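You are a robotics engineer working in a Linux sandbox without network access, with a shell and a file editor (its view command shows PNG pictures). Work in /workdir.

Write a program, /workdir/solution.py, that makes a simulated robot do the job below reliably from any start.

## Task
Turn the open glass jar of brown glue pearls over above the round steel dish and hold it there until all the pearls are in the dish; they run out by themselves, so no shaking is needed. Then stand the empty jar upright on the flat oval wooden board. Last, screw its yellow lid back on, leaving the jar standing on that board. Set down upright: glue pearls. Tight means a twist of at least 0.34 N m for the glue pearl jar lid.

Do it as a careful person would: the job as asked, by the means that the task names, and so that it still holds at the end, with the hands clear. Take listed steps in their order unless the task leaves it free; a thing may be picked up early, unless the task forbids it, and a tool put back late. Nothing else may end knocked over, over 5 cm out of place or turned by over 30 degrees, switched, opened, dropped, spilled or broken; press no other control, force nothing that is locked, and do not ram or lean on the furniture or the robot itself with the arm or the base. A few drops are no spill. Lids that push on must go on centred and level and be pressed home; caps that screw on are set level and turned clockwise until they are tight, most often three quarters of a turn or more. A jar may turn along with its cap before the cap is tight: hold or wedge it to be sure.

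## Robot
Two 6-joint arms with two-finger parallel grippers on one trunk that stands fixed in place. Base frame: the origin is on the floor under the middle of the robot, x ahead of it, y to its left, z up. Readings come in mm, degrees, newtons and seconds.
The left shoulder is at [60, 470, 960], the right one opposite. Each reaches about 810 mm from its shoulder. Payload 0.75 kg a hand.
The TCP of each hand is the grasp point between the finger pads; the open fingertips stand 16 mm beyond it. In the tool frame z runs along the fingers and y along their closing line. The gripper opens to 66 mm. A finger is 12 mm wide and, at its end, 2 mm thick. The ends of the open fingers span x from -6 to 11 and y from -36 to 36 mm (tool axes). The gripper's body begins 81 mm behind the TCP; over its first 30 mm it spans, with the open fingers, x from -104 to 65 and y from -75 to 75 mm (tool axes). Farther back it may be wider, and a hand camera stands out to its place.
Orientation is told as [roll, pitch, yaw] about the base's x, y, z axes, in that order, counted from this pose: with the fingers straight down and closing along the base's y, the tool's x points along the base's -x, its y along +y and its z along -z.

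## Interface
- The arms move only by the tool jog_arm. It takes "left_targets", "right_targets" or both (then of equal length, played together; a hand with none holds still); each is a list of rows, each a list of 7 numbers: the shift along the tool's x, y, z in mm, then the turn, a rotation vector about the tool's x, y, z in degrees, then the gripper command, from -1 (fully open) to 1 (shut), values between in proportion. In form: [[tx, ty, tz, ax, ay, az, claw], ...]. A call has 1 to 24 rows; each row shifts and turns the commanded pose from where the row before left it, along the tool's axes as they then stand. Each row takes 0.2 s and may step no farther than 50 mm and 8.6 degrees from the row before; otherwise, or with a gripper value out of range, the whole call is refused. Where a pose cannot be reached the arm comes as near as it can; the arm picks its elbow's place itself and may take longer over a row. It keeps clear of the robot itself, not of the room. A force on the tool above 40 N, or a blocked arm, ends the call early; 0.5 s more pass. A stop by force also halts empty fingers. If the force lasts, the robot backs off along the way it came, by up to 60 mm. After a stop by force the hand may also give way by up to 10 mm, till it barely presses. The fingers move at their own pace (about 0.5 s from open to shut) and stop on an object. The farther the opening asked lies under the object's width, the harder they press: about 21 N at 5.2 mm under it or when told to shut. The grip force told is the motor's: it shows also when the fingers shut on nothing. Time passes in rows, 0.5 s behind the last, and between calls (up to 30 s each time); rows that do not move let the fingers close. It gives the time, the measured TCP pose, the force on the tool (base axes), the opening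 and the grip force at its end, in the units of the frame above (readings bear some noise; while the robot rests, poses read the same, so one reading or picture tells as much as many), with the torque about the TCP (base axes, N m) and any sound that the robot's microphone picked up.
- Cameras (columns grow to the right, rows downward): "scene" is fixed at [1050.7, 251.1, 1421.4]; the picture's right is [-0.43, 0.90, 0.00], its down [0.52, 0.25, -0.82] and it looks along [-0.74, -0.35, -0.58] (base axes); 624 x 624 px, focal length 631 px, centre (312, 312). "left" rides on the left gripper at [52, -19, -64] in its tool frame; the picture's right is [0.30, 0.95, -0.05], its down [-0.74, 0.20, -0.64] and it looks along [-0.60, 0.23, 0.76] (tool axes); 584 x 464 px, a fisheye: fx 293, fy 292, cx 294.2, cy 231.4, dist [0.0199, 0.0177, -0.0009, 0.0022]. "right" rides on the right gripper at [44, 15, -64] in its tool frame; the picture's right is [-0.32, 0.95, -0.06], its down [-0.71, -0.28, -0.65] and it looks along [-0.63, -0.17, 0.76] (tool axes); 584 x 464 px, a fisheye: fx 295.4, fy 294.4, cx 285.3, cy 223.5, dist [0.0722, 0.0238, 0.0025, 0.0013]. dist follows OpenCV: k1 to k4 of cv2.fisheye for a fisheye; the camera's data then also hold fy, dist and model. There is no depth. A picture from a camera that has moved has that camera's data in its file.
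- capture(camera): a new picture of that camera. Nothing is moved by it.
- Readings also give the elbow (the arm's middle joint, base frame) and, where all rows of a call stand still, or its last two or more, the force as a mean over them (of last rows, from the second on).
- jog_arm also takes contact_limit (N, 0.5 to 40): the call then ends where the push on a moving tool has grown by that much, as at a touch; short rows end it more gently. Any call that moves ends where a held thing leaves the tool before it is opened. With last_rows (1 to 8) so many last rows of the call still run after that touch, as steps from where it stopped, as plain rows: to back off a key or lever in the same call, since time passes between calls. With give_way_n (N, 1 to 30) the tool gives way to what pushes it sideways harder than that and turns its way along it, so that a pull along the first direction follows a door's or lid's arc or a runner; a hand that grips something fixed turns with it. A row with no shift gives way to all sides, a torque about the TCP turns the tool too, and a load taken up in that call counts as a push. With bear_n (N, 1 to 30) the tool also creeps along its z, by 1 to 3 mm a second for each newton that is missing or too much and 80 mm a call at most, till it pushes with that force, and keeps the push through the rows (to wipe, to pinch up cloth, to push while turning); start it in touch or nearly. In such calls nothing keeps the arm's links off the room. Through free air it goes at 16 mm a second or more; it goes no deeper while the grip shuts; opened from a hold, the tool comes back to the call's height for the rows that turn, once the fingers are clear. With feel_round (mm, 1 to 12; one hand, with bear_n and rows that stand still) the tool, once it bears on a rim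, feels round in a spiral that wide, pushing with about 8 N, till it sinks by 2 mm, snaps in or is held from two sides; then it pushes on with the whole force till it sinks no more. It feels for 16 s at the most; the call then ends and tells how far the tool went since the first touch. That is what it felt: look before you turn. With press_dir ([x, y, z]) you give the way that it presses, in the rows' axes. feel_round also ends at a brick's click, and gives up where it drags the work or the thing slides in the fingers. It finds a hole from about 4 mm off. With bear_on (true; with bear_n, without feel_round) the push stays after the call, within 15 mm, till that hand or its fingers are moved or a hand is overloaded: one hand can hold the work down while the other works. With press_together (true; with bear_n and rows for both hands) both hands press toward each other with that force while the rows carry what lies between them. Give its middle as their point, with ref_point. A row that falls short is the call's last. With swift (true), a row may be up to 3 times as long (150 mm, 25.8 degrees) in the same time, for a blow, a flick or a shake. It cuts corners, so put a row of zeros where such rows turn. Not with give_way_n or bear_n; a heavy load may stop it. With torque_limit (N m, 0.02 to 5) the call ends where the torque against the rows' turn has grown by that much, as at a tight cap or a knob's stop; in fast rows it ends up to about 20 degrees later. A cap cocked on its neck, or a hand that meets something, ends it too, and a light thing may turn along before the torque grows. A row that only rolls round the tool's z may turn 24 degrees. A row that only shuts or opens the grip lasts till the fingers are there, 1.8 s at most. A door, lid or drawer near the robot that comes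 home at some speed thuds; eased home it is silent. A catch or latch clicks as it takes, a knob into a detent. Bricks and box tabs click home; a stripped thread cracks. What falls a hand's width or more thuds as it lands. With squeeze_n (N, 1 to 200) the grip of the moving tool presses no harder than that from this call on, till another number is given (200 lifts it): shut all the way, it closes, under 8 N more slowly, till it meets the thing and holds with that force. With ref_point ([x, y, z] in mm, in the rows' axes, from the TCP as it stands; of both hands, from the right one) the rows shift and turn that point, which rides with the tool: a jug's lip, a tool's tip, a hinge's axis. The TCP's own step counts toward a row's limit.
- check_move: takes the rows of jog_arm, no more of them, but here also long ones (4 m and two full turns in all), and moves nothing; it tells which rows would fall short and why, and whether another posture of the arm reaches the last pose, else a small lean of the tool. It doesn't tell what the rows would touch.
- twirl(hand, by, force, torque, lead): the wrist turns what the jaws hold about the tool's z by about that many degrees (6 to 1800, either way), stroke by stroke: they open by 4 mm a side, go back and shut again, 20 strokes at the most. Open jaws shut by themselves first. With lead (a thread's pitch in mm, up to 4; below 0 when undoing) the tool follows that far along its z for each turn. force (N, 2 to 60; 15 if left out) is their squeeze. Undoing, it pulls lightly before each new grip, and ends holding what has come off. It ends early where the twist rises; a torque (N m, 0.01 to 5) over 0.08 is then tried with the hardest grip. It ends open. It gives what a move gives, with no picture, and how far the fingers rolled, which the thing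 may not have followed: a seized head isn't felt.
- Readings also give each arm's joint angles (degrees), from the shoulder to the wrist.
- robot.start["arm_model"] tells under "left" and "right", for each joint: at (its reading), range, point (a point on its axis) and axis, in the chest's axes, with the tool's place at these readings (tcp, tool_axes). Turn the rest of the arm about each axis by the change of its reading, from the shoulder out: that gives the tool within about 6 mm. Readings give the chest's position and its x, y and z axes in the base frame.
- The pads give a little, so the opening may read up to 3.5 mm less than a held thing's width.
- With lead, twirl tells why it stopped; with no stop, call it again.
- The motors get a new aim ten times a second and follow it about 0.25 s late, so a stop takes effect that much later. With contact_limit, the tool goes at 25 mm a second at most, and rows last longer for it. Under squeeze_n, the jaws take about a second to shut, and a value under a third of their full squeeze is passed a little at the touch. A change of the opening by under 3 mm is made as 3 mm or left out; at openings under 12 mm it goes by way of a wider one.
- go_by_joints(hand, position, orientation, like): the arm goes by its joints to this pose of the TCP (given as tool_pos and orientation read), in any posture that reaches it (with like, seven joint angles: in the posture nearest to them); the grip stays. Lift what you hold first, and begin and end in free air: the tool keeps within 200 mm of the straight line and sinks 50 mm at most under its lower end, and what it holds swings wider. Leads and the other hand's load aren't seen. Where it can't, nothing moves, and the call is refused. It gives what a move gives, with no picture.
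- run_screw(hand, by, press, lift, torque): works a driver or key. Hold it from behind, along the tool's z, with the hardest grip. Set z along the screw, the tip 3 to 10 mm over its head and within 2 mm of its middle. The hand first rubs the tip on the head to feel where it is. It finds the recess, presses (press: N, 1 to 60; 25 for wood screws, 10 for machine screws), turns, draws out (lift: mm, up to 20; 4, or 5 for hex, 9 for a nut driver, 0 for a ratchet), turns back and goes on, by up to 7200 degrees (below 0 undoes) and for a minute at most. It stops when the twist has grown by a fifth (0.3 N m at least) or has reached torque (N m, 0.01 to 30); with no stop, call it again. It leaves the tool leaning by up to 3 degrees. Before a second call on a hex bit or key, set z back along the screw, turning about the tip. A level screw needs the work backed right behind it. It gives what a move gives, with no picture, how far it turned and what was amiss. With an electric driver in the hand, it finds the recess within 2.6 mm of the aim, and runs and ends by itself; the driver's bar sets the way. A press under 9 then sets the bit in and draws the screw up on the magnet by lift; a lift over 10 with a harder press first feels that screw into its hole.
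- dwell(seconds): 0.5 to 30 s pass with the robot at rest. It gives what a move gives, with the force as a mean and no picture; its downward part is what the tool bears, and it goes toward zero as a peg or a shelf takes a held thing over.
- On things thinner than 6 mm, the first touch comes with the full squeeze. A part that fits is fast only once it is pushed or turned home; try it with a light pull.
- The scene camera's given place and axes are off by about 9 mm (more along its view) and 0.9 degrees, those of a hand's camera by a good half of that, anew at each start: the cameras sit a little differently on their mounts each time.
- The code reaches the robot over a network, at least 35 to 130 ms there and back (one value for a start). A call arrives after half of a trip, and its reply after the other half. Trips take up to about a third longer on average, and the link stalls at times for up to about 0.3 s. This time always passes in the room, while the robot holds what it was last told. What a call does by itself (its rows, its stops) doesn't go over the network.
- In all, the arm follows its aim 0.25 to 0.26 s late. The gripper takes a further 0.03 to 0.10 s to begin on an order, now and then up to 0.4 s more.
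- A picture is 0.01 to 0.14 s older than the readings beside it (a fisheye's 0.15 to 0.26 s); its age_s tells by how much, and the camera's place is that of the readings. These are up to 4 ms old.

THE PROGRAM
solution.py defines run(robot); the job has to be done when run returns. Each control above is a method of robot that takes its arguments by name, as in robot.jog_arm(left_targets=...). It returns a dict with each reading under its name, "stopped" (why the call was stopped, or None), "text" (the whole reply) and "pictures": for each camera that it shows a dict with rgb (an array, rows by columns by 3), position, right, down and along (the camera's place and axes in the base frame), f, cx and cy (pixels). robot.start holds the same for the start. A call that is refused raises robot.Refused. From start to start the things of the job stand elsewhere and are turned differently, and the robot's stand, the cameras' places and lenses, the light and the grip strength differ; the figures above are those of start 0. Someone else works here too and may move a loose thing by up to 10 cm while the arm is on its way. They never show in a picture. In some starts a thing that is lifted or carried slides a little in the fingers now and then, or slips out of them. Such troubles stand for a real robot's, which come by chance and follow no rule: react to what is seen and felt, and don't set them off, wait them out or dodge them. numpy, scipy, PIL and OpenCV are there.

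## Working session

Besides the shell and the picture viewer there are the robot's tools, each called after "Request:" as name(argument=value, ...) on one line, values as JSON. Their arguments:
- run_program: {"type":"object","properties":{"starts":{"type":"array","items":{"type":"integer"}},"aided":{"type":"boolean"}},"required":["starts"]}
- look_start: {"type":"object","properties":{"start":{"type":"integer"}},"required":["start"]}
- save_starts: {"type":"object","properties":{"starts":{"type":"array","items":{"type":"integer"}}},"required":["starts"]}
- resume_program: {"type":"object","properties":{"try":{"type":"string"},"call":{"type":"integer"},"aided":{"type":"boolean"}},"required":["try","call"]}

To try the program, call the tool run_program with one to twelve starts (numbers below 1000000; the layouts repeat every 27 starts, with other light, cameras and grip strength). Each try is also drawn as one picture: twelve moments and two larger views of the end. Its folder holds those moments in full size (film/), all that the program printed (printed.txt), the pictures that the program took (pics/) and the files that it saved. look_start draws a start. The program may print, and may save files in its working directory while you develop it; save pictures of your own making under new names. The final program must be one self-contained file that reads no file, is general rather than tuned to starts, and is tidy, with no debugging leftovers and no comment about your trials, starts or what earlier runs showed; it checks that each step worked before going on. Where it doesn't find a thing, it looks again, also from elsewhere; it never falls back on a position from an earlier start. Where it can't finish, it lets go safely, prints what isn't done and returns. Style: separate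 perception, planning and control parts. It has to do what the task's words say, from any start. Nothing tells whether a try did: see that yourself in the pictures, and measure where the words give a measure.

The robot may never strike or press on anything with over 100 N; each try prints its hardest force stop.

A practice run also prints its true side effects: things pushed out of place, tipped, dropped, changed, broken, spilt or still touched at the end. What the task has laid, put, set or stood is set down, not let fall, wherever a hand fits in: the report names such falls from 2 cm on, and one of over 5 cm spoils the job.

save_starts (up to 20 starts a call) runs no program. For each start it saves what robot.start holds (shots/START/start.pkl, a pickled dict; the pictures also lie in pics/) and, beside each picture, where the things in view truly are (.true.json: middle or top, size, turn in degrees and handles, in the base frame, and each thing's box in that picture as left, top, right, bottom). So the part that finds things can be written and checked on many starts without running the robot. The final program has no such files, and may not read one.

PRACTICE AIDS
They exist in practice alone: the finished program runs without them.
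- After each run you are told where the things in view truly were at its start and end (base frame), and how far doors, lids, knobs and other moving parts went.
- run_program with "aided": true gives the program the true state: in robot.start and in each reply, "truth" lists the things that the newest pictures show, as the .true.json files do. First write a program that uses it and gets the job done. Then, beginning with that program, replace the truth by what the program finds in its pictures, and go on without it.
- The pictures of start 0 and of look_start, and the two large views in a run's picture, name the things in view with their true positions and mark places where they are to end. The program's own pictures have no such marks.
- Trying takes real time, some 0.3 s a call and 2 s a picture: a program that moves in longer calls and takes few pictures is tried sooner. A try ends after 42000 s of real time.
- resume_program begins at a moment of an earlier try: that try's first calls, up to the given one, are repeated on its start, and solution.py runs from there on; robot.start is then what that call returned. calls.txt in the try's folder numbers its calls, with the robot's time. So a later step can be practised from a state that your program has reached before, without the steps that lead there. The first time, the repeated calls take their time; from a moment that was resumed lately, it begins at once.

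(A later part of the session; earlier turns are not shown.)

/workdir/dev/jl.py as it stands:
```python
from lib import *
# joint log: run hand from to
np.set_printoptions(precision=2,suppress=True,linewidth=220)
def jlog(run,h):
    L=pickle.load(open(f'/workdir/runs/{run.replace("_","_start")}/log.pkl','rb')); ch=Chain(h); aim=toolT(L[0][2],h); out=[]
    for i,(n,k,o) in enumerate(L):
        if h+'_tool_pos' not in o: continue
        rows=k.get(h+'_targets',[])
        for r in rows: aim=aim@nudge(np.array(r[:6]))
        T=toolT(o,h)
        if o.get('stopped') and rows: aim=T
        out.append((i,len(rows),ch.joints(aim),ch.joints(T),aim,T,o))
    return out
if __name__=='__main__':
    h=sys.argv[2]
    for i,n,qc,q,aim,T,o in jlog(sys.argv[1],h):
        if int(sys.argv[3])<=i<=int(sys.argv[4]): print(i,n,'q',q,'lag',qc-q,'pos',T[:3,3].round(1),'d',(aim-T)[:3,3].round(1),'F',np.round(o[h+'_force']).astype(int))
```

```bash
cd /workdir && for s in 51 54; do grep -E "below" runs/037_start$s/dbg.txt | sed 's/  */ /g; s/r#[0-9]* below //' | cut -c1-150; done; cd dev; n=$(grep below ../runs/037_start54/dbg.txt | sed -n 9p | sed 's/\].*//; s/\[//'); python3 jl.py 037_54 left $n $((n+30)) | sed 's/  */ /g'| cut -c1-170
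```

```text
[115] s0.93 [ 1.4 0.5 105.9] tilt 0.7 true [ 1. 0. 106.5] 1 F [1.5, -2.2, 6.7]
[125] s0.96 [ 0.8 1.8 99.5] tilt 1.3 true [ 1. 2. 99.5] 1 F [3.0, -3.9, -0.7]
[128] s0.95 [ -0.6 -0.7 101.4] tilt 0.3 true [ -1. 0. 101.5] 1 F [12.4, -14.8, -3.3]
[131] s0.96 [ 0. 0.1 100.5] tilt 0.8 true [ 0. 0. 100.5] 2 F [5.9, -6.3, 1.3]
[133] s0.89 [ 0.6 0.5 101. ] tilt 1.3 true [ 1. 0. 101.5] 2 F [4.2, -2.8, 4.8]
[135] s0.94 [-0.4 -0.1 99.4] tilt 0.5 true [-1. 0. 99.5] 2 F [-4.8, 7.7, 2.2]
[137] s0.94 [-0.2 -0.9 97.3] tilt 1.6 true [ 0. -1. 97.5] 1 F [-15.6, 18.5, -1.5]
[139] s0.95 [-0. -1. 97.8] tilt 0.6 true [ 0. -1. 97.5] 1 F [5.2, -10.9, 14.2]
[141] s0.96 [-0.1 -1.1 97.6] tilt 0.5 true [ 0. -1. 97.5] 1 F [-1.3, -2.8, 12.5]
[145] s0.93 [ 1.5 -0.9 108.3] tilt 0.6 true [ 2. -2. 108.5] 1 F [0.1, -1.2, -8.2]
[147] s0.93 [ 0. -0. 100.7] tilt 1.7 true [ 0. 0. 99.5] 1 F [17.3, -21.6, 0.4]
[157] s0.92 [ 0.3 0.2 100.1] tilt 0.4 true [ 2. 0. 100.5] 1 F [2.4, -3.5, -2.2]
[159] s0.94 [ 1.5 0.4 98.7] tilt 0.9 true [ 2. 0. 98.5] 1 F [14.6, -18.3, 2.8]
[161] s0.96 [ 1.3 0.4 97.6] tilt 1.5 true [ 2. 0. 98.5] 1 F [6.5, -9.9, 9.9]
[163] s0.96 [ 1.3 0.4 97.9] tilt 0.5 true [ 2. 1. 98.5] 2 F [12.2, -16.0, 7.9]
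[165] s0.92 [ 1.4 0.4 97.9] tilt 0.5 true [ 2. 1. 98.5] 2 F [-1.0, 3.9, 9.8]
[167] s0.96 [ 1.1 0.6 97.4] tilt 0.6 true [ 2. 1. 97.5] 1 F [-3.8, 7.9, 8.0]
[173] s0.95 [ 0.2 1.5 107.2] tilt 1.5 true [ 1. 2. 107.5] 1 F [5.0, -7.1, 1.2]
[183] s0.94 [ 0.6 0.5 101.1] tilt 2.1 true [ 1. 1. 100.5] 1 F [5.3, -7.7, 3.3]
[193] s0.98 [ -0.3 1.1 100.9] tilt 1.3 true [ 1. 2. 101.5] 1 F [-1.6, 2.4, -2.9]
[196] s0.95 [ -0.3 -0.2 101.6] tilt 0.6 true [ 1. 0. 102.5] 1 F [-12.7, 16.8, -2.8]
[198] s0.93 [ 0.6 -0.7 103.1] tilt 0.5 true [ 1. 0. 103.5] 1 F [-5.9, 5.9, 3.0]
[200] s0.96 [ 0.9 -0.1 98. ] tilt 0.9 true [ 1. 1. 97.5] 1 F [1.4, -4.3, 6.9]
[202] s0.94 [ 1.2 0.2 97.4] tilt 1.3 true [ 2. 1. 97.5] 1 F [9.8, -14.6, 10.0]
[204] s0.94 [ 1. 0.4 96.8] tilt 2.0 true [ 2. 1. 97.5] 1 F [11.7, -13.4, 10.2]
[206] s0.96 [ 1. 0.2 97.1] tilt 1.4 true [ 2. 1. 97.5] 1 F [15.1, -16.1, 5.4]
[208] s0.93 [ 1.1 0.3 98. ] tilt 1.1 true [ 2. 1. 98.5] 1 F [15.3, -15.3, 6.4]
[216] s0.95 [ 0. 0.2 106.7] tilt 1.6 true [ 1. 0. 107.5] 1 F [10.9, -12.0, -2.9]
[226] s0.91 [ -0.1 0.1 100.3] tilt 0.5 true [ 1. 1. 100.5] 1 F [-2.4, 2.5, 3.7]
[228] s0.96 [-0.2 -0.1 99.1] tilt 1.7 true [ 1. 0. 99.5] 1 F [-1.6, -0.7, 4.5]
[230] s0.93 [ 0. -0.4 96.3] tilt 0.8 true [ 1. 0. 96.5] 1 F [-3.6, 6.7, 3.6]
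[232] s0.96 [-0.9 -0.7 92.8] tilt 0.9 true [ 0. 0. 91.5] 1 F [-0.4, -2.0, 5.9]
[234] s0.96 [-0.2 -0.7 88.7] tilt 0.2 true [ 0. 0. 89.5] 0 F [0.8, -2.9, 9.0]
[120] s0.93 [ -0.2 0.1 109.9] tilt 1.2 true [ 0. 0. 110.5] 2 F [5.7, -5.4, -6.7]
[123] s0.95 [-0.4 -0.7 98.8] tilt 1.6 true [ 0. -1. 99.5] 1 F [-20.1, 19.8, -3.3]
[127] s0.96 [ 0.9 0.4 102. ] tilt 0.9 true [ 1. 0. 102.5] 1 F [1.6, 0.3, -9.1]
[133] s0.91 [-0.3 -0.6 99.7] tilt 1.2 true [ 0. -1. 100.5] 1 F [-2.1, 2.7, -1.3]
[135] s0.93 [-0.5 -1.7 98.6] tilt 0.7 true [ 0. -1. 98.5] 1 F [12.0, -12.5, 3.9]
[137] s0.91 [ 0. -1.8 98. ] tilt 1.1 true [ 0. -2. 98.5] 1 F [17.8, -19.1, 4.9]
[139] s0.89 [ 0.4 -1. 97.9] tilt 0.9 true [ 0. 0. 95.5] 1 F [-12.0, 12.4, -1.4]
[141] s0.96 [-1. -1. 91.1] tilt 3.8 true [ 0. 0. 90.5] 0 F [-18.4, 17.9, -2.7]
[143] s0.94 [-0.7 -0.8 89.3] tilt 3.6 true [ 0. 0. 89.5] 0 F [-14.4, 11.5, 2.6]
[147] s0.91 [ -0.2 -0.8 108. ] tilt 1.1 true [ 1. 1. 107.5] 3 F [-23.0, 18.7, -4.6]
[157] s0.91 [ 0.2 0.7 102.5] tilt 0.5 true [ 1. 2. 101.5] 1 F [-11.3, 11.9, -3.5]
[159] s0.93 [ 0.8 -0. 102.5] tilt 1.5 true [ 2. 0. 102.5] 1 F [23.0, -21.3, 2.4]
[161] s0.91 [ 0.3 -0.3 100.5] tilt 0.3 true [ 1. 1. 99.5] 2 F [-11.9, 10.2, -2.6]
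[163] s0.89 [ 0.8 0.5 98.3] tilt 1.4 true [ 2. 2. 97.5] 2 F [23.5, -23.0, 3.9]
[165] s0.91 [-0.6 0.8 98.3] tilt 1.2 true [ 1. 2. 97.5] 2 F [-21.3, 20.0, -3.0]
[167] s0.75 [ 1.9 4.7 94.3] tilt 5.4 true [ 1. 1. 92.5] 3 F [-22.6, 19.9, -4.4]
[169] s0.71 [ 1.7 3.8 92.2] tilt 3.5 true [ 1. 0. 90.5] 3 F [6.1, -6.6, 9.9]
[171] s0.66 [ 1.2 3.3 92.5] tilt 3.1 true [ 1. 0. 91.5] 4 F [-24.7, 21.7, -2.0]
[175] s0.92 [ -2.5 -3.9 105.2] tilt 6.7 true [ -1. -3. 104.5] 7 F [-0.4, 0.0, -8.6]
[185] s0.91 [ 0.1 -0.5 99.8] tilt 1.3 true [ 2. -1. 99.5] 2 F [4.3, -4.4, 4.2]
[187] s0.85 [ 0.6 -1.1 98. ] tilt 1.5 true [ 1. -1. 97.5] 1 F [24.4, -23.1, 4.2]
[189] s0.89 [ 1.3 -0.8 97.1] tilt 2.2 true [ 2. -1. 97.5] 2 F [18.0, -19.9, 9.6]
[191] s0.89 [ 1.6 -0.1 97.5] tilt 2.2 true [ 2. 0. 97.5] 1 F [23.1, -21.2, 5.1]
[193] s0.93 [ 0.3 0.1 98.3] tilt 2.9 true [ 1. 0. 97.5] 0 F [21.6, -21.2, 5.8]
[198] s0.88 [ -0.2 -0.8 106.7] tilt 1.4 true [ 1. -1. 106.5] 3 F [-22.3, 21.3, -3.9]
[207] s0.93 [ 1.2 -0.2 99.7] tilt 3.5 true [ 2. -1. 99.5] 2 F [5.0, -3.7, 7.2]
[216] s0.87 [ -0.3 -0.7 101.2] tilt 1.1 true [ 0. 0. 101.5] 1 F [-7.6, 7.2, -1.3]
[218] s0.94 [ 0.9 0. 98.7] tilt 3.3 true [ 2. 0. 98.5] 1 F [21.9, -21.8, 2.8]
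[220] s0.91 [ 0.8 0.6 97.6] tilt 0.4 true [ 1. 0. 98.5] 0 F [-3.1, 2.0, 3.4]
[222] s0.94 [-0.1 0.8 94.1] tilt 1.0 true [ 0. 1. 92.5] 1 F [-15.7, 13.3, -1.3]
[224] s0.94 [-1. -0.9 89.3] tilt 3.3 true [ 0. 0. 89.5] 0 F [20.9, -20.6, 2.6]
144 1 q [-43.72 45.46 50.31 14.84 53.17 -23.17] lag [-0.26 -0.63 -0.13 0.71 0.07 -0.58] pos [563.9 44.8 931.5] d [-0.2 -1.2 8.5] F [-5 5 -3]
145 4 q [-42.82 46.93 43.11 10.72 60.37 -21.32] lag [ 0.04 0.66 -0.87 0.23 0.52 0.05] pos [565.2 45.9 949.9] d [ 1.6 0.4 -2.2] F [-23 19 -5]
148 2 q [-42.9 46.86 43.83 11.54 59.66 -21.31] lag [-0.47 0.16 0.71 0.97 -0.6 -0.56] pos [566.1 46.8 947.4] d [-1.9 -1.9 -5.2] F [ 5 -2 5]
149 2 q [-43.26 47.14 44.61 12.51 58.92 -21.95] lag [-0.28 0.32 0.72 0.45 -0.58 -0.23] pos [565.1 45.7 940.7] d [-1.8 -1.3 -7.4] F [0 2 4]
150 1 q [-43.01 47.26 44.43 11.49 59.06 -21.1 ] lag [-0.01 -2.02 0.91 0.65 -0.66 -0.45] pos [565. 45.7 939.7] d [ 0.8 1.4 18.4] F [ 12 -12 -1]
151 1 q [-43.03 47.07 44.88 12.16 58.7 -21.95] lag [-0.19 -2.2 0.65 0.77 -0.46 -0.41] pos [565.9 47. 939.7] d [-0.2 -0. 22. ] F [ 24 -23 2]
152 1 q [-43.03 47.2 43.65 11.96 59.75 -21.39] lag [-0.33 -2.51 0.81 0.5 -0.87 -0.34] pos [566.2 46.5 944.9] d [-1.4 -2.3 24.9] F [-1 3 -8]
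153 1 q [-43.27 46.81 45.22 12.11 58.38 -21.9 ] lag [-0.23 -2.42 1.01 0.42 -0.71 -0.36] pos [563.9 44.7 940.8] d [-1.5 -0.9 22.3] F [ 26 -22 2]
154 1 q [-43. 46.75 45.48 12.04 58.16 -21.58] lag [ 0.04 -1.22 -0.65 0.31 0.47 -0.1 ] pos [565.6 46.9 940.1] d [ 1.6 0.6 18. ] F [-3 3 -6]
155 1 q [-42.96 46.92 44.34 11.5 59.29 -21.34] lag [-0.22 -0.21 -0.37 0.8 0.12 -0.44] pos [565.2 46.4 943.8] d [ 0.6 -0.7 5.3] F [-16 15 -5]
156 1 q [-43.02 46.91 44.3 11.89 59.36 -21.41] lag [-0.47 -0.62 0.75 1.19 -0.7 -0.87] pos [565.5 46.8 944.3] d [-1.3 -1.8 3.9] F [-11 12 -4]
158 1 q [-43.19 46.83 44.63 12.44 58.65 -21.98] lag [-0.38 -2.45 1.47 0.95 -1.07 -0.67] pos [566. 45.5 944.5] d [-2. -1. 20.3] F [ 23 -21 2]
160 1 q [-43.06 46.88 44.85 11.81 58.69 -21.67] lag [ 0.05 0.08 -0.14 0.33 -0.11 -0.18] pos [565.1 45.9 941.9] d [1.5 0.6 0.4] F [-12 10 -3]
162 1 q [-42.99 46.75 45.51 11.86 57.96 -21.64] lag [-0.12 -2.1 1.05 0.82 -0.76 -0.73] pos [565.7 46.3 940.1] d [ 0.1 0.9 18.6] F [ 24 -23 4]
164 1 q [-42.93 46.77 45.3 11.54 58.58 -21.48] lag [-0.15 0.79 -0.78 0.54 0.22 -0.37] pos [564.7 47.1 940.1] d [ 1.1 -1.2 -3.7] F [-21 20 -3]
166 1 q [-42.91 48.03 43.63 10.99 59.78 -21.09] lag [-0.03 0.43 -0.44 0.55 0.04 -0.43] pos [564.9 45.7 934.9] d [ 1.7 0.2 -1.6] F [-23 20 -4]
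168 1 q [-42.75 47.91 44.29 10.23 58.76 -20.91] lag [ 0.04 0.53 0.21 0.21 0.05 -0.44] pos [565.1 44.5 932.9] d [-0. 1.6 -7.5] F [ 6 -7 10]
170 1 q [-42.54 48.53 42.75 9.28 60.34 -20.73] lag [ 0. 0.3 0.65 0.22 -0.97 -0.44] pos [564.9 44.8 933.3] d [ 0.8 -0.2 -6.3] F [-25 22 -2]
172 1 q [-42.58 48.61 42.37 9.47 60.61 -20.73] lag [-0.26 -1.36 0.73 0.85 -0.76 -0.72] pos [565.3 44.7 934.7] d [ 0.1 -1. 12.3] F [-12 12 -7]
173 3 q [-41.87 48.2 40.78 5.96 62.19 -19.88] lag [-0.09 -2.44 0.15 0.5 -0.38 -0.46] pos [563.7 43.2 946.3] d [ 0.8 -0.2 27.9] F [ 0 0 -9]
```

```bash
cd /workdir/dev; ls; wc -l src/*.py; cat src/g_task.py
```

```text
ed.py
fing.py
geo.py
jl.py
lg.py
lib.py
mk.sh
montage.py
pics.py
plot.py
rec.py
sfm.py
sm.py
src
src_old
src_v1
src_v2
src_v3
src_v4
t1.py
t10.py
t11.py
t12.py
t13.py
t14.py
t15.py
t16.py
t17.py
t18.py
t19.py
t2.py
t20.py
t21.py
t22.py
t23.py
t24.py
t25.py
t26.py
t27.py
t28.py
t29.py
t3.py
t30.py
t31.py
t4.py
t40.py
t41.py
t42.py
t43.py
t44.py
t45.py
t46.py
t47.py
t5.py
t6.py
t7.py
t8.py
t9.py
tw.py
tw.sh
vw.py
x
z.py
  122 src/a_geometry.py
   85 src/b_robot.py
  342 src/c_pictures.py
  264 src/d_survey.py
  223 src/e_planning.py
  127 src/f_control.py
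  408 src/g_task.py
 1571 total
# ======================================================================================
# The job
# ======================================================================================

GRIP_WIDTHS = {"jar": (50.0, 58.0), "lid": (56.5, 62.5)}
HOLD_WIDTH = 62.0    # at a smaller opening the holding fingers touch the lid
MOST_SLIDE = 4.0     # a thing that hangs this much too low in the fingers is gripped anew
POURING_TILT = 163.0
TIGHT = 0.5          # N m: the twist asked for and a margin


class Job:
    """Does the steps of the job, each time the first whose result doesn't hold yet."""

    def __init__(self, robot):
        self.survey, self.arms = Survey(), {}
        for hand in HANDS:
            self.arms[hand] = Arm(robot, hand, self.survey, self.arms)
        self.eyes = Eyes(robot, self.survey, self.arms)
        self.planner = Planner(self.survey, self.arms)
        self.pourer, self.capper = self.arms.values()  # the pourer later holds the jar
        self.capping = None
        self.origins = {}
        self.regrips_left = {"jar": 2, "lid": 3}
        self.pours = 0
        self.emptied = self.jar_held = self.lid_on = self.tight = self.checked = False

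    @property
    def jar_shape(self):
        return CAPPED if self.lid_on else JAR

    def missing(self):
        in_hand = [arm.load for arm in self.arms.values()]
        shapes = (BOARD, CAPPED) if self.lid_on else (BOARD, JAR, LID) if self.emptied else THINGS
        return [shape for shape in shapes if not self.survey.knows(shape) and shape not in in_hand]

    def jar_on_board(self):
        survey = self.survey
        return (survey.knows(JAR) and survey.knows(BOARD)
                and BOARD.covers(inv(survey.place(BOARD)) @ survey.place(JAR), 15 if self.lid_on else 28))

    def next_step(self):
        if self.missing():
            return self.find_things
        if not self.emptied:
            return self.pour if self.pourer.load else self.take_jar
        if not self.lid_on and not self.jar_on_board():
            return self.stand_jar if self.pourer.load else self.take_jar
        if self.tight:
            return None if self.checked else self.check_result
        if not self.jar_held:
            return self.hold_jar
        if not self.lid_on:
            return self.set_lid if self.capper.load else self.take_lid
        return self.screw

    def undone(self):
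        results = {"pearls in the dish": self.emptied,
                   "jar on the board": self.emptied and self.jar_on_board(),
                   "lid screwed tight": self.tight, "last check": self.checked}
        return [name for name, done in results.items() if not done]

    # Moves that several steps share

    def travel(self, arm, goal):
        arm.follow(self.planner.route(arm, goal))

    def require(self, shape, *cameras):
        if not self.eyes.see(shape, *cameras):
            self.survey.forget(shape)
            raise Trouble(f"the {shape.name} isn't seen where it was")

    def close_in(self, arm, shape, plan, stages):
        """Bring a hand to its planned pose on a thing by stages, looking again at each."""
        for _ in range(4):
            planned_for, goal = self.survey.place(shape), plan()
            self.travel(arm, stages[0](goal))
            self.require(shape, arm.hand)
            for stage in (*stages[1:], np.array, np.array):
                shift = (self.survey.place(shape) - planned_for)[:3, 3]
                if norm(shift) > 20:
                    break
                arm.settle(stage(pose(shift) @ goal), tolerance=1.2 if stage is np.array else 2.5)
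                seen = self.eyes.see(shape, arm.hand)
                shift = (self.survey.place(shape) - planned_for)[:3, 3]
                if seen and distance(arm.place, pose(shift) @ goal) < 1.8:
                    return
            else:
                if distance(arm.place, pose(shift) @ goal) < 4:
                    return
            arm.move(stages[0](goal))
        raise Trouble(f"the {arm.hand} hand didn't get to the {shape.name}")

    def bring_over(self, arm, shape, plan):
        """Carry a load to its planned pose above a thing, till that is seen to be still there."""
        self.eyes.see(shape, "scene")
        for _ in range(4):
            planned_for = self.survey.place(shape)
            self.travel(arm, plan())
            self.check_load(arm)
            self.require(shape, *CAMERAS)
            if distance(planned_for, self.survey.place(shape)) < 15:
                return
        raise Trouble(f"the {shape.name} doesn't stay in place")

    def in_grip(self, arm, shape):
        least, most = GRIP_WIDTHS[shape.name]
        return least < arm.opening < most

    def check_load(self, arm):
        if not self.in_grip(arm, arm.load):
            raise Trouble(f"the {arm.load.name} isn't in the grip")
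        return self.eyes.see_load(arm)

    def pick_up(self, arm, shape):
        arm.shut()
        origin = self.origins[shape.name] = self.survey.place(shape)
        arm.load, arm.held = shape, inv(arm.place) @ origin
        self.survey.forget(shape)
        self.check_load(arm)
        arm.move(raised(arm.place, 45), 8)
        self.check_load(arm)
        self.renew_poor_grip(arm)

    def renew_poor_grip(self, arm):
        """Put a load back to be taken anew if it has slid far; tell whether it had."""
        name = arm.load.name
        grip, height = (NECK_GRIP, NECK_HEIGHT) if arm.load is JAR else (LID_GRIP, LID.high)
        if apply(inv(arm.held), grip)[2] - height < MOST_SLIDE or not self.regrips_left[name]:
            return False
        print(f"The {name} has slid in the fingers; gripping it anew.")
        self.regrips_left[name] -= 1
        self.put_back(arm)
        return True

    def put_back(self, arm):
        origin = self.origins[arm.load.name]
        self.travel(arm, raised(self.planner.stand(arm, origin), 35))
        self.set_down(arm, origin)

    def set_down(self, arm, place):
        """Lower a load onto a place till it is borne, let go and draw back."""
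        shape = arm.load
        arm.settle(raised(self.planner.stand(arm, place), 12), tolerance=2)
        self.check_load(arm)
        goal = self.planner.stand(arm, place)
        arm.move(raised(goal, 3), 4)
        if arm.lower(raised(goal, -15), 7) < 1:
            raise Trouble("nothing bears the " + shape.name)
        arm.relax(1)
        self.survey.put(shape, arm.place @ arm.held, self.eyes.footing(shape, place) or 0, 5)
        self.let_go(arm)
        self.require(shape, arm.hand)

    def let_go(self, arm):
        """Open a hand and draw it off whatever is between its fingers."""
        arm.open()
        arm.move(drawn_off(arm.place), 8)

    def pull_off_holder(self):
        """Lift the holding fingers off the jar's shoulder, then draw them back."""
        arm, self.jar_held = self.pourer, False
        arm.open()
        arm.relax()
        arm.settle(raised(arm.place, 8), 3, 2)
        self.let_go(arm)

    def release_jar(self):
        """Take both hands off the jar; the upper one steadies it, as the lower may be wedged."""
        self.grip_top()
        self.capper.sink(self.capper.place, 5)
        self.pull_off_holder()
        self.capper.lower(raised(self.capper.place, -10), 2)
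        self.capper.relax(1)
        self.let_go(self.capper)

    def free_arms(self):
        return [arm for arm in (self.capper, self.pourer)
                if not arm.load and not (arm is self.pourer and self.jar_held)]

    def recover(self):
        """After a trouble, get the hands that don't hold anything well out of the way."""
        self.pourer.wait(1)
        for arm in (self.capper, self.pourer):
            holds_jar = arm is self.pourer and self.jar_held
            if arm.load and self.in_grip(arm, arm.load):
                arm.move(raised(arm.place, 20), 8)
            elif holds_jar and arm.opening >= HOLD_WIDTH and self.survey.knows(JAR):
                self.press_jar()
            else:
                if holds_jar:
                    self.pull_off_holder()
                else:
                    self.let_go(arm)
                self.travel(arm, self.planner.lookout(arm))

    # The steps

    def find_things(self):
        views = [self.eyes.look(hand) for hand in HANDS]
        for index in range(4):
            for arm in self.free_arms():
                self.travel(arm, self.planner.lookout(arm, index))
            views += [self.eyes.look(camera) for camera in CAMERAS]
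            if all([self.eyes.discover(views, shape) for shape in self.missing()]):
                break
        else:
            raise Trouble("not found: " + ", ".join(shape.name for shape in self.missing()))
        if not self.origins:
            lid_left = self.survey.place(LID)[1, 3] > self.survey.place(JAR)[1, 3]
            self.capper, self.pourer = map(self.arms.get, HANDS if lid_left else HANDS[::-1])

    def take_jar(self):
        arm = self.pourer
        if self.jar_held:
            self.release_jar()
        self.travel(self.capper, self.planner.lookout(self.capper, target=self.survey.place(BOARD)))
        self.close_in(arm, JAR, lambda: self.planner.take_jar(arm),
                      [lambda grip: backed(grip, 70, 90), lambda grip: backed(grip, 40, 10)])
        self.pick_up(arm, JAR)

    def pour(self):
        arm = self.pourer
        self.bring_over(arm, DISH, lambda: self.planner.pour(arm, POURING_TILT)[0])
        if self.renew_poor_grip(arm):
            return
        path = self.planner.pour(arm, POURING_TILT)
        arm.settle(path[0], tolerance=3)
        arm.follow(arm.chain.joints(path[:18]))
        self.check_load(arm)
        arm.settle(path[17], tolerance=3)
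        slow = [p for a, b in zip(path[17:], path[18:]) for p in line(a, b, 20, 2.4)]
        arm.follow(arm.chain.joints(np.array(slow)))
        arm.wait(6)
        self.check_load(arm)
        arm.follow(arm.chain.joints(raised(path[::-1], 15)))
        self.emptied, self.pours = True, self.pours + 1
        self.check_load(arm)

    def stand_jar(self):
        arm = self.pourer

        def spot():
            return self.planner.spot_on_board(arm, self.capper)

        self.bring_over(arm, BOARD, lambda: raised(self.planner.stand(arm, spot()), 35))
        self.set_down(arm, spot())
        if pearls_show(self.eyes.look(arm.hand), self.survey.place(JAR)) and self.pours < 3:
            print("Pearls are left in the jar.")
            self.emptied = False

    def hold_pose(self, above):
        attitude = facing(self.capping.hold_yaw, self.capping.hold_pitch)
        return holding(self.survey.place(JAR), SHOULDER_HEIGHT + above, attitude, HOLD_GRIP)

    def press_jar(self):
        """Press the open fingers onto the jar's shoulder, below the lid's seat, and shut them."""
        arm = self.pourer
        arm.open()
        arm.relax()
        arm.lower(self.hold_pose(-15), 28, 4)
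        arm.shut()

    def hold_jar(self):
        arm = self.pourer

        def plan():
            self.capping = self.planner.capping(arm, self.capper)
            return self.hold_pose(8)

        if self.capper.load:
            self.put_back(self.capper)
        self.close_in(arm, self.jar_shape, plan,
                      [lambda hold: backed(hold, 70, 5), lambda hold: backed(hold, 35, 2)])
        self.jar_held = True
        self.press_jar()
        if arm.opening < HOLD_WIDTH:
            raise Trouble("the jar isn't held by its shoulder")

    def take_lid(self):
        arm = self.capper

        def plan():
            self.capping = self.planner.capping(self.pourer, arm, self.capping)
            return self.planner.take_lid(arm, self.capping.pitch)

        self.close_in(arm, LID, plan, [lambda grip: raised(grip, 100), lambda grip: raised(grip, 25)])
        self.pick_up(arm, LID)

    def lid_pose(self, height):
        """The tool's pose that holds the lid level and centred, at this height over the jar's foot."""
        attitude = levelled(facing(self.capping.first_yaw, self.capping.pitch), self.capper.held)
        return holding(self.survey.place(JAR), height, attitude, self.capper.held[:3, 3])

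    def centre_lid(self):
        for _ in range(6):
            lid = self.eyes.see_lid_from_below(self.pourer, self.capper)
            if norm(lid[:2, 3]) < 0.8 and tilt(lid) < 1.5 and lid[2, 3] < JAR_HEIGHT + 5:
                return
            self.capper.settle(self.lid_pose(JAR_HEIGHT + 3), 4, 0.7)

    def lower_lid(self):
        """Ease the lid down over the neck; tell whether it is seen to sit there."""
        owed = 0.0
        while owed < 10:
            owed = max(owed + self.capper.sink(self.lid_pose(LID_SEAT), 3), 0)
            lid = self.eyes.see_lid_from_below(self.pourer, self.capper)
            if lid[2, 3] < LID_SEAT + 1.5:
                return tilt(lid) < 3.5 and norm(lid[:2, 3]) < 3
        return False

    def set_lid(self):
        arm = self.capper
        self.bring_over(arm, JAR, lambda: peeping(self.lid_pose(LID_SEAT)))
        for _ in range(4):
            arm.settle(self.lid_pose(JAR_HEIGHT + 9), 5, 2)
            self.check_load(arm)
            if self.renew_poor_grip(arm):
                return
            self.centre_lid()
            if self.lower_lid():
                arm.sink(arm.place, 3)
                arm.load, self.lid_on = None, True
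                return
            arm.relax()
        raise Trouble("the lid doesn't sit on the jar's neck")

    def turning_pose(self, yaws):
        return holding(self.survey.place(JAR), CAPPED.high, facing(yaws, self.capping.pitch), LID_GRIP)

    def stroke(self, step):
        """Turn the gripped lid clockwise till it is tight or the stroke ends; tell how far."""
        arm, axis = self.capper, pose(self.survey.place(JAR)[:3, 3])
        if not self.in_grip(arm, LID):
            raise Trouble("the lid isn't in the grip")
        for turned in np.arange(step, self.capping.first_yaw - self.capping.last_yaw + 1, step):
            arm.follow(arm.chain.joints(axis @ spin("z", [-step / 2, -step]) @ inv(axis) @ arm.place))
            if arm.twist() > TIGHT:
                return turned, self.pourer.opening >= HOLD_WIDTH
        return turned, False

    def grip_top(self):
        if not self.in_grip(self.capper, LID):
            self.close_in(self.capper, self.jar_shape, lambda: self.turning_pose(self.capping.first_yaw), [peeping])
            self.capper.shut()

    def screw(self):
        arm, first_yaw = self.capper, self.capping.first_yaw
        self.grip_top()
        times_tight = 0
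        for _ in range(20):
            turned, tight = self.stroke(5 if times_tight else 10)
            times_tight = times_tight + 1 if tight else 0
            arm.open()
            if times_tight == 2:
                self.tight = True
                arm.shut()
                return
            if self.pourer.opening < HOLD_WIDTH + 2:
                self.press_jar()
            arm.follow(arm.chain.joints(self.turning_pose(np.linspace(first_yaw - turned, first_yaw, 12))))
            self.survey.loosen(JAR, 1)
            self.eyes.see(CAPPED, self.pourer.hand, arm.hand)
            arm.settle(self.turning_pose(first_yaw), tolerance=1.5)
            arm.shut()
        raise Trouble("the lid doesn't get tight")

    def check_result(self):
        if self.jar_held:
            self.release_jar()
        for arm in self.free_arms():
            self.travel(arm, self.planner.lookout(arm, target=self.survey.place(JAR)))
        self.survey.loosen(JAR, 3)
        self.require(CAPPED, *CAMERAS)
        self.checked = True

    def give_up(self):
        """The moves that leave the hands empty and clear."""
        for arm in (self.capper, self.pourer):
            if arm.load and self.in_grip(arm, arm.load):
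                yield lambda: self.put_back(arm)
        if self.jar_held:
            yield self.release_jar
        if self.jar_held:
            yield self.pull_off_holder
        yield self.recover


def attempt(action):
    """Run an action; tell whether it went without trouble."""
    try:
        action()
        return True
    except Trouble as trouble:
        print("Trouble:", trouble)
        return False


def run(robot):
    job, troubles = Job(robot), 0
    while job.next_step() and troubles < 12:
        if not attempt(job.next_step()):
            troubles += 1
            attempt(job.recover)
    if job.undone():
        for action in job.give_up():
            attempt(action)
        print("Not done:", ", ".join(job.undone()))
```

```bash
cd /workdir/dev; cat src/a_geometry.py src/b_robot.py src/f_control.py
```

```text
"""Empty a jar of glue pearls into a dish, stand it on a board and screw its lid on.

Lengths are in mm and angles in degrees. A pose is a 4 x 4 matrix. A thing's frame has its
origin in the middle of its foot, with z up.
"""
import itertools
from copy import deepcopy
from dataclasses import dataclass, replace

import cv2
import numpy as np
from numpy.linalg import inv, norm
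from scipy.ndimage import map_coordinates, maximum_filter, uniform_filter1d
from scipy.spatial.transform import Rotation

# ======================================================================================
# Geometry
# ======================================================================================

UP = np.array([0.0, 0.0, 1.0])
FINGERS_DOWN = np.diag([-1.0, 1.0, -1.0])


def turn(vector):
    """The rotation matrix of a rotation vector."""
    return cv2.Rodrigues(np.radians(np.asarray(vector, float)))[0]


def turn_vector(matrix):
    return Rotation.from_matrix(matrix[:3, :3]).as_rotvec(degrees=True)


def turn_onto(a, b):
    """The smallest rotation that takes direction a to direction b."""
    axis = np.cross(a, b)
    return turn(axis / max(norm(axis), 1e-12) * angle(a, b))


def angle(a, b):
    return np.degrees(np.arctan2(norm(np.cross(a, b)), np.dot(a, b)))


def bearing(vector):
    return np.degrees(np.arctan2(vector[..., 1], vector[..., 0]))


def tilt(place):
    return np.degrees(np.arccos(np.clip(place[..., 2, 2], -1, 1)))


def unit(vectors):
    return vectors / np.maximum(norm(vectors, axis=-1, keepdims=True), 1e-12)


def pose(position=(0, 0, 0), rotation=np.eye(3)):
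    count = np.broadcast_shapes(np.shape(position)[:-1], np.shape(rotation)[:-2])
    result = np.tile(np.eye(4), (*count, 1, 1))
    result[..., :3, :3], result[..., :3, 3] = rotation, position
    return result


def spin(axis, degrees):
    """The poses that are turned by these angles about the axis "x", "y" or "z"."""
    i, j = {"x": (1, 2), "y": (2, 0), "z": (0, 1)}[axis]
    cos, sin = np.cos(np.radians(degrees)), np.sin(np.radians(degrees))
    result = np.tile(np.eye(4), (*np.shape(degrees), 1, 1))
    result[..., i, i], result[..., i, j], result[..., j, i], result[..., j, j] = cos, -sin, sin, cos
    return result


def pose_from_axes(position, axes):
    u, _, v = np.linalg.svd(np.array(axes, float).T)
    return pose(position, u @ v)


def nudge(step):
    """The pose of a shift and a rotation vector."""
    return pose(step[:3], turn(step[3:]))


def step_between(a, b):
    """The shift and rotation vector, in the axes of a, that lead from pose a to pose b."""
    change = inv(a) @ b
    return np.r_[change[:3, 3], turn_vector(change)]


def raised(place, height):
    return pose(np.multiply.outer(height, UP)) @ place


def distance(a, b):
    return norm((a - b)[..., :3, 3], axis=-1)


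def line(a, b, stride=20.0, twist=6.0):
    """Evenly spaced poses that lead from pose a to pose b."""
    step = step_between(a, b)
    count = int(np.ceil(max(norm(step[:3]) / stride, norm(step[3:]) / twist, 1)))
    return np.array([a @ nudge(step * k / count) for k in range(1, count + 1)])


def apply(place, points):
    shift = place[..., :3, 3] if np.ndim(points) == 1 else place[..., None, :3, 3]
    return np.asarray(points, float) @ np.swapaxes(place[..., :3, :3], -1, -2) + shift


def compass(count):
    """So many level unit vectors, evenly spread."""
    angles = np.arange(count) * 2 * np.pi / count
    return np.c_[np.cos(angles), np.sin(angles), np.zeros(count)]


def facing(yaw, pitch, roll=0.0):
    """A tool that heads along yaw and dips by pitch; without roll its camera is underneath."""
    return spin("z", yaw) @ spin("y", 90 + np.asarray(pitch)) @ spin("z", roll)


def combinations(*choices):
    """For each list of choices, its value in each combination of them all."""
    return [grid.ravel() for grid in np.meshgrid(*choices, indexing="ij")]


# ======================================================================================
# The robot's build
# ======================================================================================

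HANDS = ("left", "right")
CAMERAS = ("scene", *HANDS)
PLATFORM_FRONT, PLATFORM_TOP = 180.0, 833.0

# Balls (x, y, z, radius) that cover the open hand, in the tool's frame.
FINGER_BALLS = np.array([(x, side * y, z, radius) for side in (-1, 1) for x, y, z, radius in
                         ((3, 35, 9, 7), (2, 39, -5, 11), (1, 44, -25, 17), (-1, 51, -50, 23))])
BODY_BALLS = np.array([(x, y, -90, 17) for x in (-11, 18) for y in (-62, -31, 0, 31, 62)] + [
    (55, -12, -82, 17), (55, 12, -82, 17), (-92, 0, -108, 26), (-55, 0, -112, 26),
    (0, 0, -125, 36), (0, 0, -160, 36), (0, 0, -200, 40)])
HAND_BALLS = np.vstack([FINGER_BALLS, BODY_BALLS])


def carried(place, balls):
    """Balls that ride with a pose, in the base frame."""
    centres = apply(place, balls[:, :3])
    return np.concatenate([centres, np.broadcast_to(balls[:, 3:], centres[..., :1].shape)], axis=-1)


def finger_corners(opening, side):
    """The corners of the part of a finger that its hand's camera sees, in the tool's frame."""
    return np.array([(x, side * (opening / 2 + y), 15.5 - back) for back in (0, 25, 50)
                     for x in (-1 - 0.36 * back, 8.7 + 0.2 * back)
                     for y in (0.1 * back, 1.8 + 0.43 * back)])


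class Chain:
    """The kinematics of an arm with its elbow up and its wrist bent forward."""
    UPPER_ARM, CRANK, FOREARM, HAND = 305.9, 11.3, 300.0, 200.0
    LOWEST = np.array([-170, -100, 36, -172, 12, -172])
    HIGHEST = np.array([170, 68, 174, 172, 124, 172])

    def __init__(self, hand):
        self.side = 1 if hand == "left" else -1
        self.shoulder = np.array([60.0, 470.0 * self.side, 960.0])

    def heading(self, place, inward=0.0):
        """The bearing from the shoulder to a place, turned toward the other arm."""
        return bearing(place[..., :3, 3] - self.shoulder) - self.side * inward

    def links(self, joints):
        """The poses of the elbow, the wrist and the tool."""
        q = np.moveaxis(joints, -1, 0)
        elbow = (pose(self.shoulder) @ spin("z", q[0]) @ spin("y", q[1] + self.CRANK)
                 @ pose(UP * self.UPPER_ARM))
        wrist = elbow @ spin("y", q[2] - self.CRANK) @ pose(UP * self.FOREARM)
        return elbow, wrist, (wrist @ spin("z", q[3]) @ spin("y", q[4]) @ spin("z", q[5])
                              @ pose(UP * self.HAND))

    def tool(self, joints):
        return self.links(joints)[2]

    def joints(self, tool):
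        """The joint angles for poses of the tool; out of reach, the elbow comes out straight."""
        wrist = apply(tool, -UP * self.HAND) - self.shoulder
        upper, fore = self.UPPER_ARM, self.FOREARM
        bend = np.arccos(np.clip((norm(wrist, axis=-1) ** 2 - upper ** 2 - fore ** 2)
                                 / (2 * upper * fore), -1, 1))
        slope = (np.arctan2(norm(wrist[..., :2], axis=-1), wrist[..., 2])
                 - np.arctan2(fore * np.sin(bend), upper + fore * np.cos(bend)))
        slope, bend = np.degrees(slope), np.degrees(bend)
        rest = spin("y", -slope - bend) @ spin("z", -bearing(wrist)) @ tool
        return np.stack([bearing(wrist), slope - self.CRANK, bend + self.CRANK,
                         bearing(rest[..., :2, 2]), tilt(rest),
                         bearing(rest[..., 2, :2] * [-1, 1])], axis=-1)

    def balls(self, joints):
        """Balls that cover the hand and the arm."""
        elbow, wrist, tool = self.links(joints)
        link = np.array([(0, 0, -back, 38) for back in range(0, 300, 50)])
        return np.concatenate([carried(tool, HAND_BALLS), carried(wrist, link),
                               carried(elbow, link)], axis=-2)

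    def strain(self, joints):
        """How near a path comes to the joints' limits: 0 if well clear, infinite if beyond."""
        room = np.minimum(joints - self.LOWEST, self.HIGHEST - joints).min(axis=-2)
        jump = np.abs(np.diff(joints, axis=-2)).max(axis=(-2, -1), initial=0)
        strain = np.sum(np.maximum([10, 8, 20, 10, 15, 10] - room, 0) ** 2, axis=-1) / 10
        return np.where((room.min(axis=-1) < 0) | (jump > 200), np.inf, strain)


# ======================================================================================
# Control
# ======================================================================================

class Arm:
    """Moves one arm. Poses are true ones: the survey tells how far the readings are off."""
    PLAY = np.array([0.17, 1.05, 0.4, 0.15, 0.2, 0.15])  # how far friction holds each joint back

    def __init__(self, robot, hand, survey, arms):
        self.robot, self.hand, self.survey, self.arms = robot, hand, survey, arms
        self.chain = Chain(hand)
        self.read(robot.start)
        self.aim_at_rest()
        self.claw = -1.0
        self.mount = None             # the camera's pose in the tool's frame
        self.load = self.held = None  # the shape in the hand, and its pose in the tool's frame

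    def read(self, reply):
        angles = Rotation.from_euler("xyz", reply[self.hand + "_orientation"], degrees=True)
        self.joints_read = self.chain.joints(pose(reply[self.hand + "_tool_pos"], angles.as_matrix() @ FINGERS_DOWN))
        self.opening = reply[self.hand + "_opening"]
        self.torque = np.array(reply[self.hand + "_torque"])

    def aim_at_rest(self):
        """Note that the arm is told to stay where it is, as at the start and after any stop."""
        self.aim = self.chain.tool(self.joints_read)
        self.drag = np.zeros(6)      # which way each joint last moved, from -1 to 1
        self.free_lag = np.zeros(6)  # how far the joints sag behind the aim in free air

    @property
    def joints(self):
        return self.joints_read + self.survey.errors(self.hand)

    @property
    def place(self):
        return self.chain.tool(self.joints)

    @property
    def lag(self):
        return self.chain.joints(self.aim) - self.joints_read

    def play(self, aims, **options):
        """Command these poses one after the other."""
        for first in range(0, len(aims), 24):
            poses = [self.aim, *aims[first:first + 24]]
            rows = [[*step_between(a, b).tolist(), self.claw] for a, b in zip(poses, poses[1:])]
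            try:
                reply = self.robot.jog_arm(**{self.hand + "_targets": rows}, **options)
            except self.robot.Refused as refusal:
                raise Trouble(str(refusal)) from refusal
            self.aim = poses[-1]
            for arm in self.arms.values():
                arm.read(reply)
                if reply["stopped"]:
                    arm.aim_at_rest()
            if reply["stopped"]:
                raise Trouble(reply["stopped"])

    def follow(self, path):
        """Go along these joint angles, commanding ahead of each joint by its play."""
        joints, command, aims = self.joints, self.joints_read + self.lag, [self.aim]
        for following in path:
            drag = np.clip(self.drag + (following - joints) / 0.08, -1, 1)
            command = command + following - joints + self.PLAY * (drag - self.drag)
            joints, self.drag = following, drag
            aims.extend(line(aims[-1], self.chain.tool(command), 45, 8))
        self.play(aims[1:])

    def move(self, goal, stride=15.0):
        """Go straight to a pose, by this much in each row."""
        path = self.chain.joints(line(self.place, goal, stride))
        if np.abs(np.diff([self.joints, *path], axis=0)).max() > 45 or path[:, 2].min() < 25:
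            raise Trouble(f"the {self.hand} arm can't go straight there")
        self.follow(path)

    def settle(self, goal, stride=10.0, tolerance=1.2):
        """Go to a pose in free air and make up for the soft joints; tell how far off it ends."""
        self.move(goal, stride)
        owed = 0.0
        for _ in range(8):
            before = self.place
            if distance(before, goal) < tolerance or owed > 7:
                break
            self.move(goal, stride)
            owed += max(distance(before, goal) - distance(before, self.place), -owed)
        self.free_lag = self.lag - self.PLAY * self.drag
        return distance(self.place, goal)

    def sink(self, goal, depth):
        """Aim this much lower, staying in line with a goal; tell how far the hand fell short."""
        before = self.place
        drift = step_between(before, raised(goal, (before - goal)[2, 3]))
        self.move(raised(before @ nudge(0.6 * drift / max(1, norm(drift) / 2)), -depth))
        return depth - (before - self.place)[2, 3]

    def lower(self, goal, firmness, stride=2.5):
        """Sink to a goal's height till the hand is this many mm behind; tell the height left."""
        owed = 0.0
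        while owed < firmness and (self.place - goal)[2, 3] > 0.5:
            owed = max(owed + self.sink(goal, stride), 0)
        return (self.place - goal)[2, 3]

    def relax(self, press=0.0):
        """Take the strain out of the arm, but for aiming this much lower than it is."""
        self.drag = np.zeros(6)
        self.play(line(self.aim, raised(self.chain.tool(self.joints_read + self.free_lag), -press)))

    def shut(self, squeeze=200):
        self.claw = 1.0
        self.play([self.aim] * 3, squeeze_n=squeeze)

    def open(self):
        self.claw, self.load = -1.0, None
        self.play([self.aim] * 2)

    def wait(self, seconds):
        reply = self.robot.dwell(seconds=seconds)
        for arm in self.arms.values():
            arm.read(reply)

    def twist(self):
        """The torque against a clockwise turn about the vertical, from the last joint alone."""
        axis = self.chain.tool(self.joints_read)[:3, 2]
        friction = np.interp(angle(axis, -UP), (0, 40), (0.1, 0))
        return self.torque @ axis / axis[2] - friction
```

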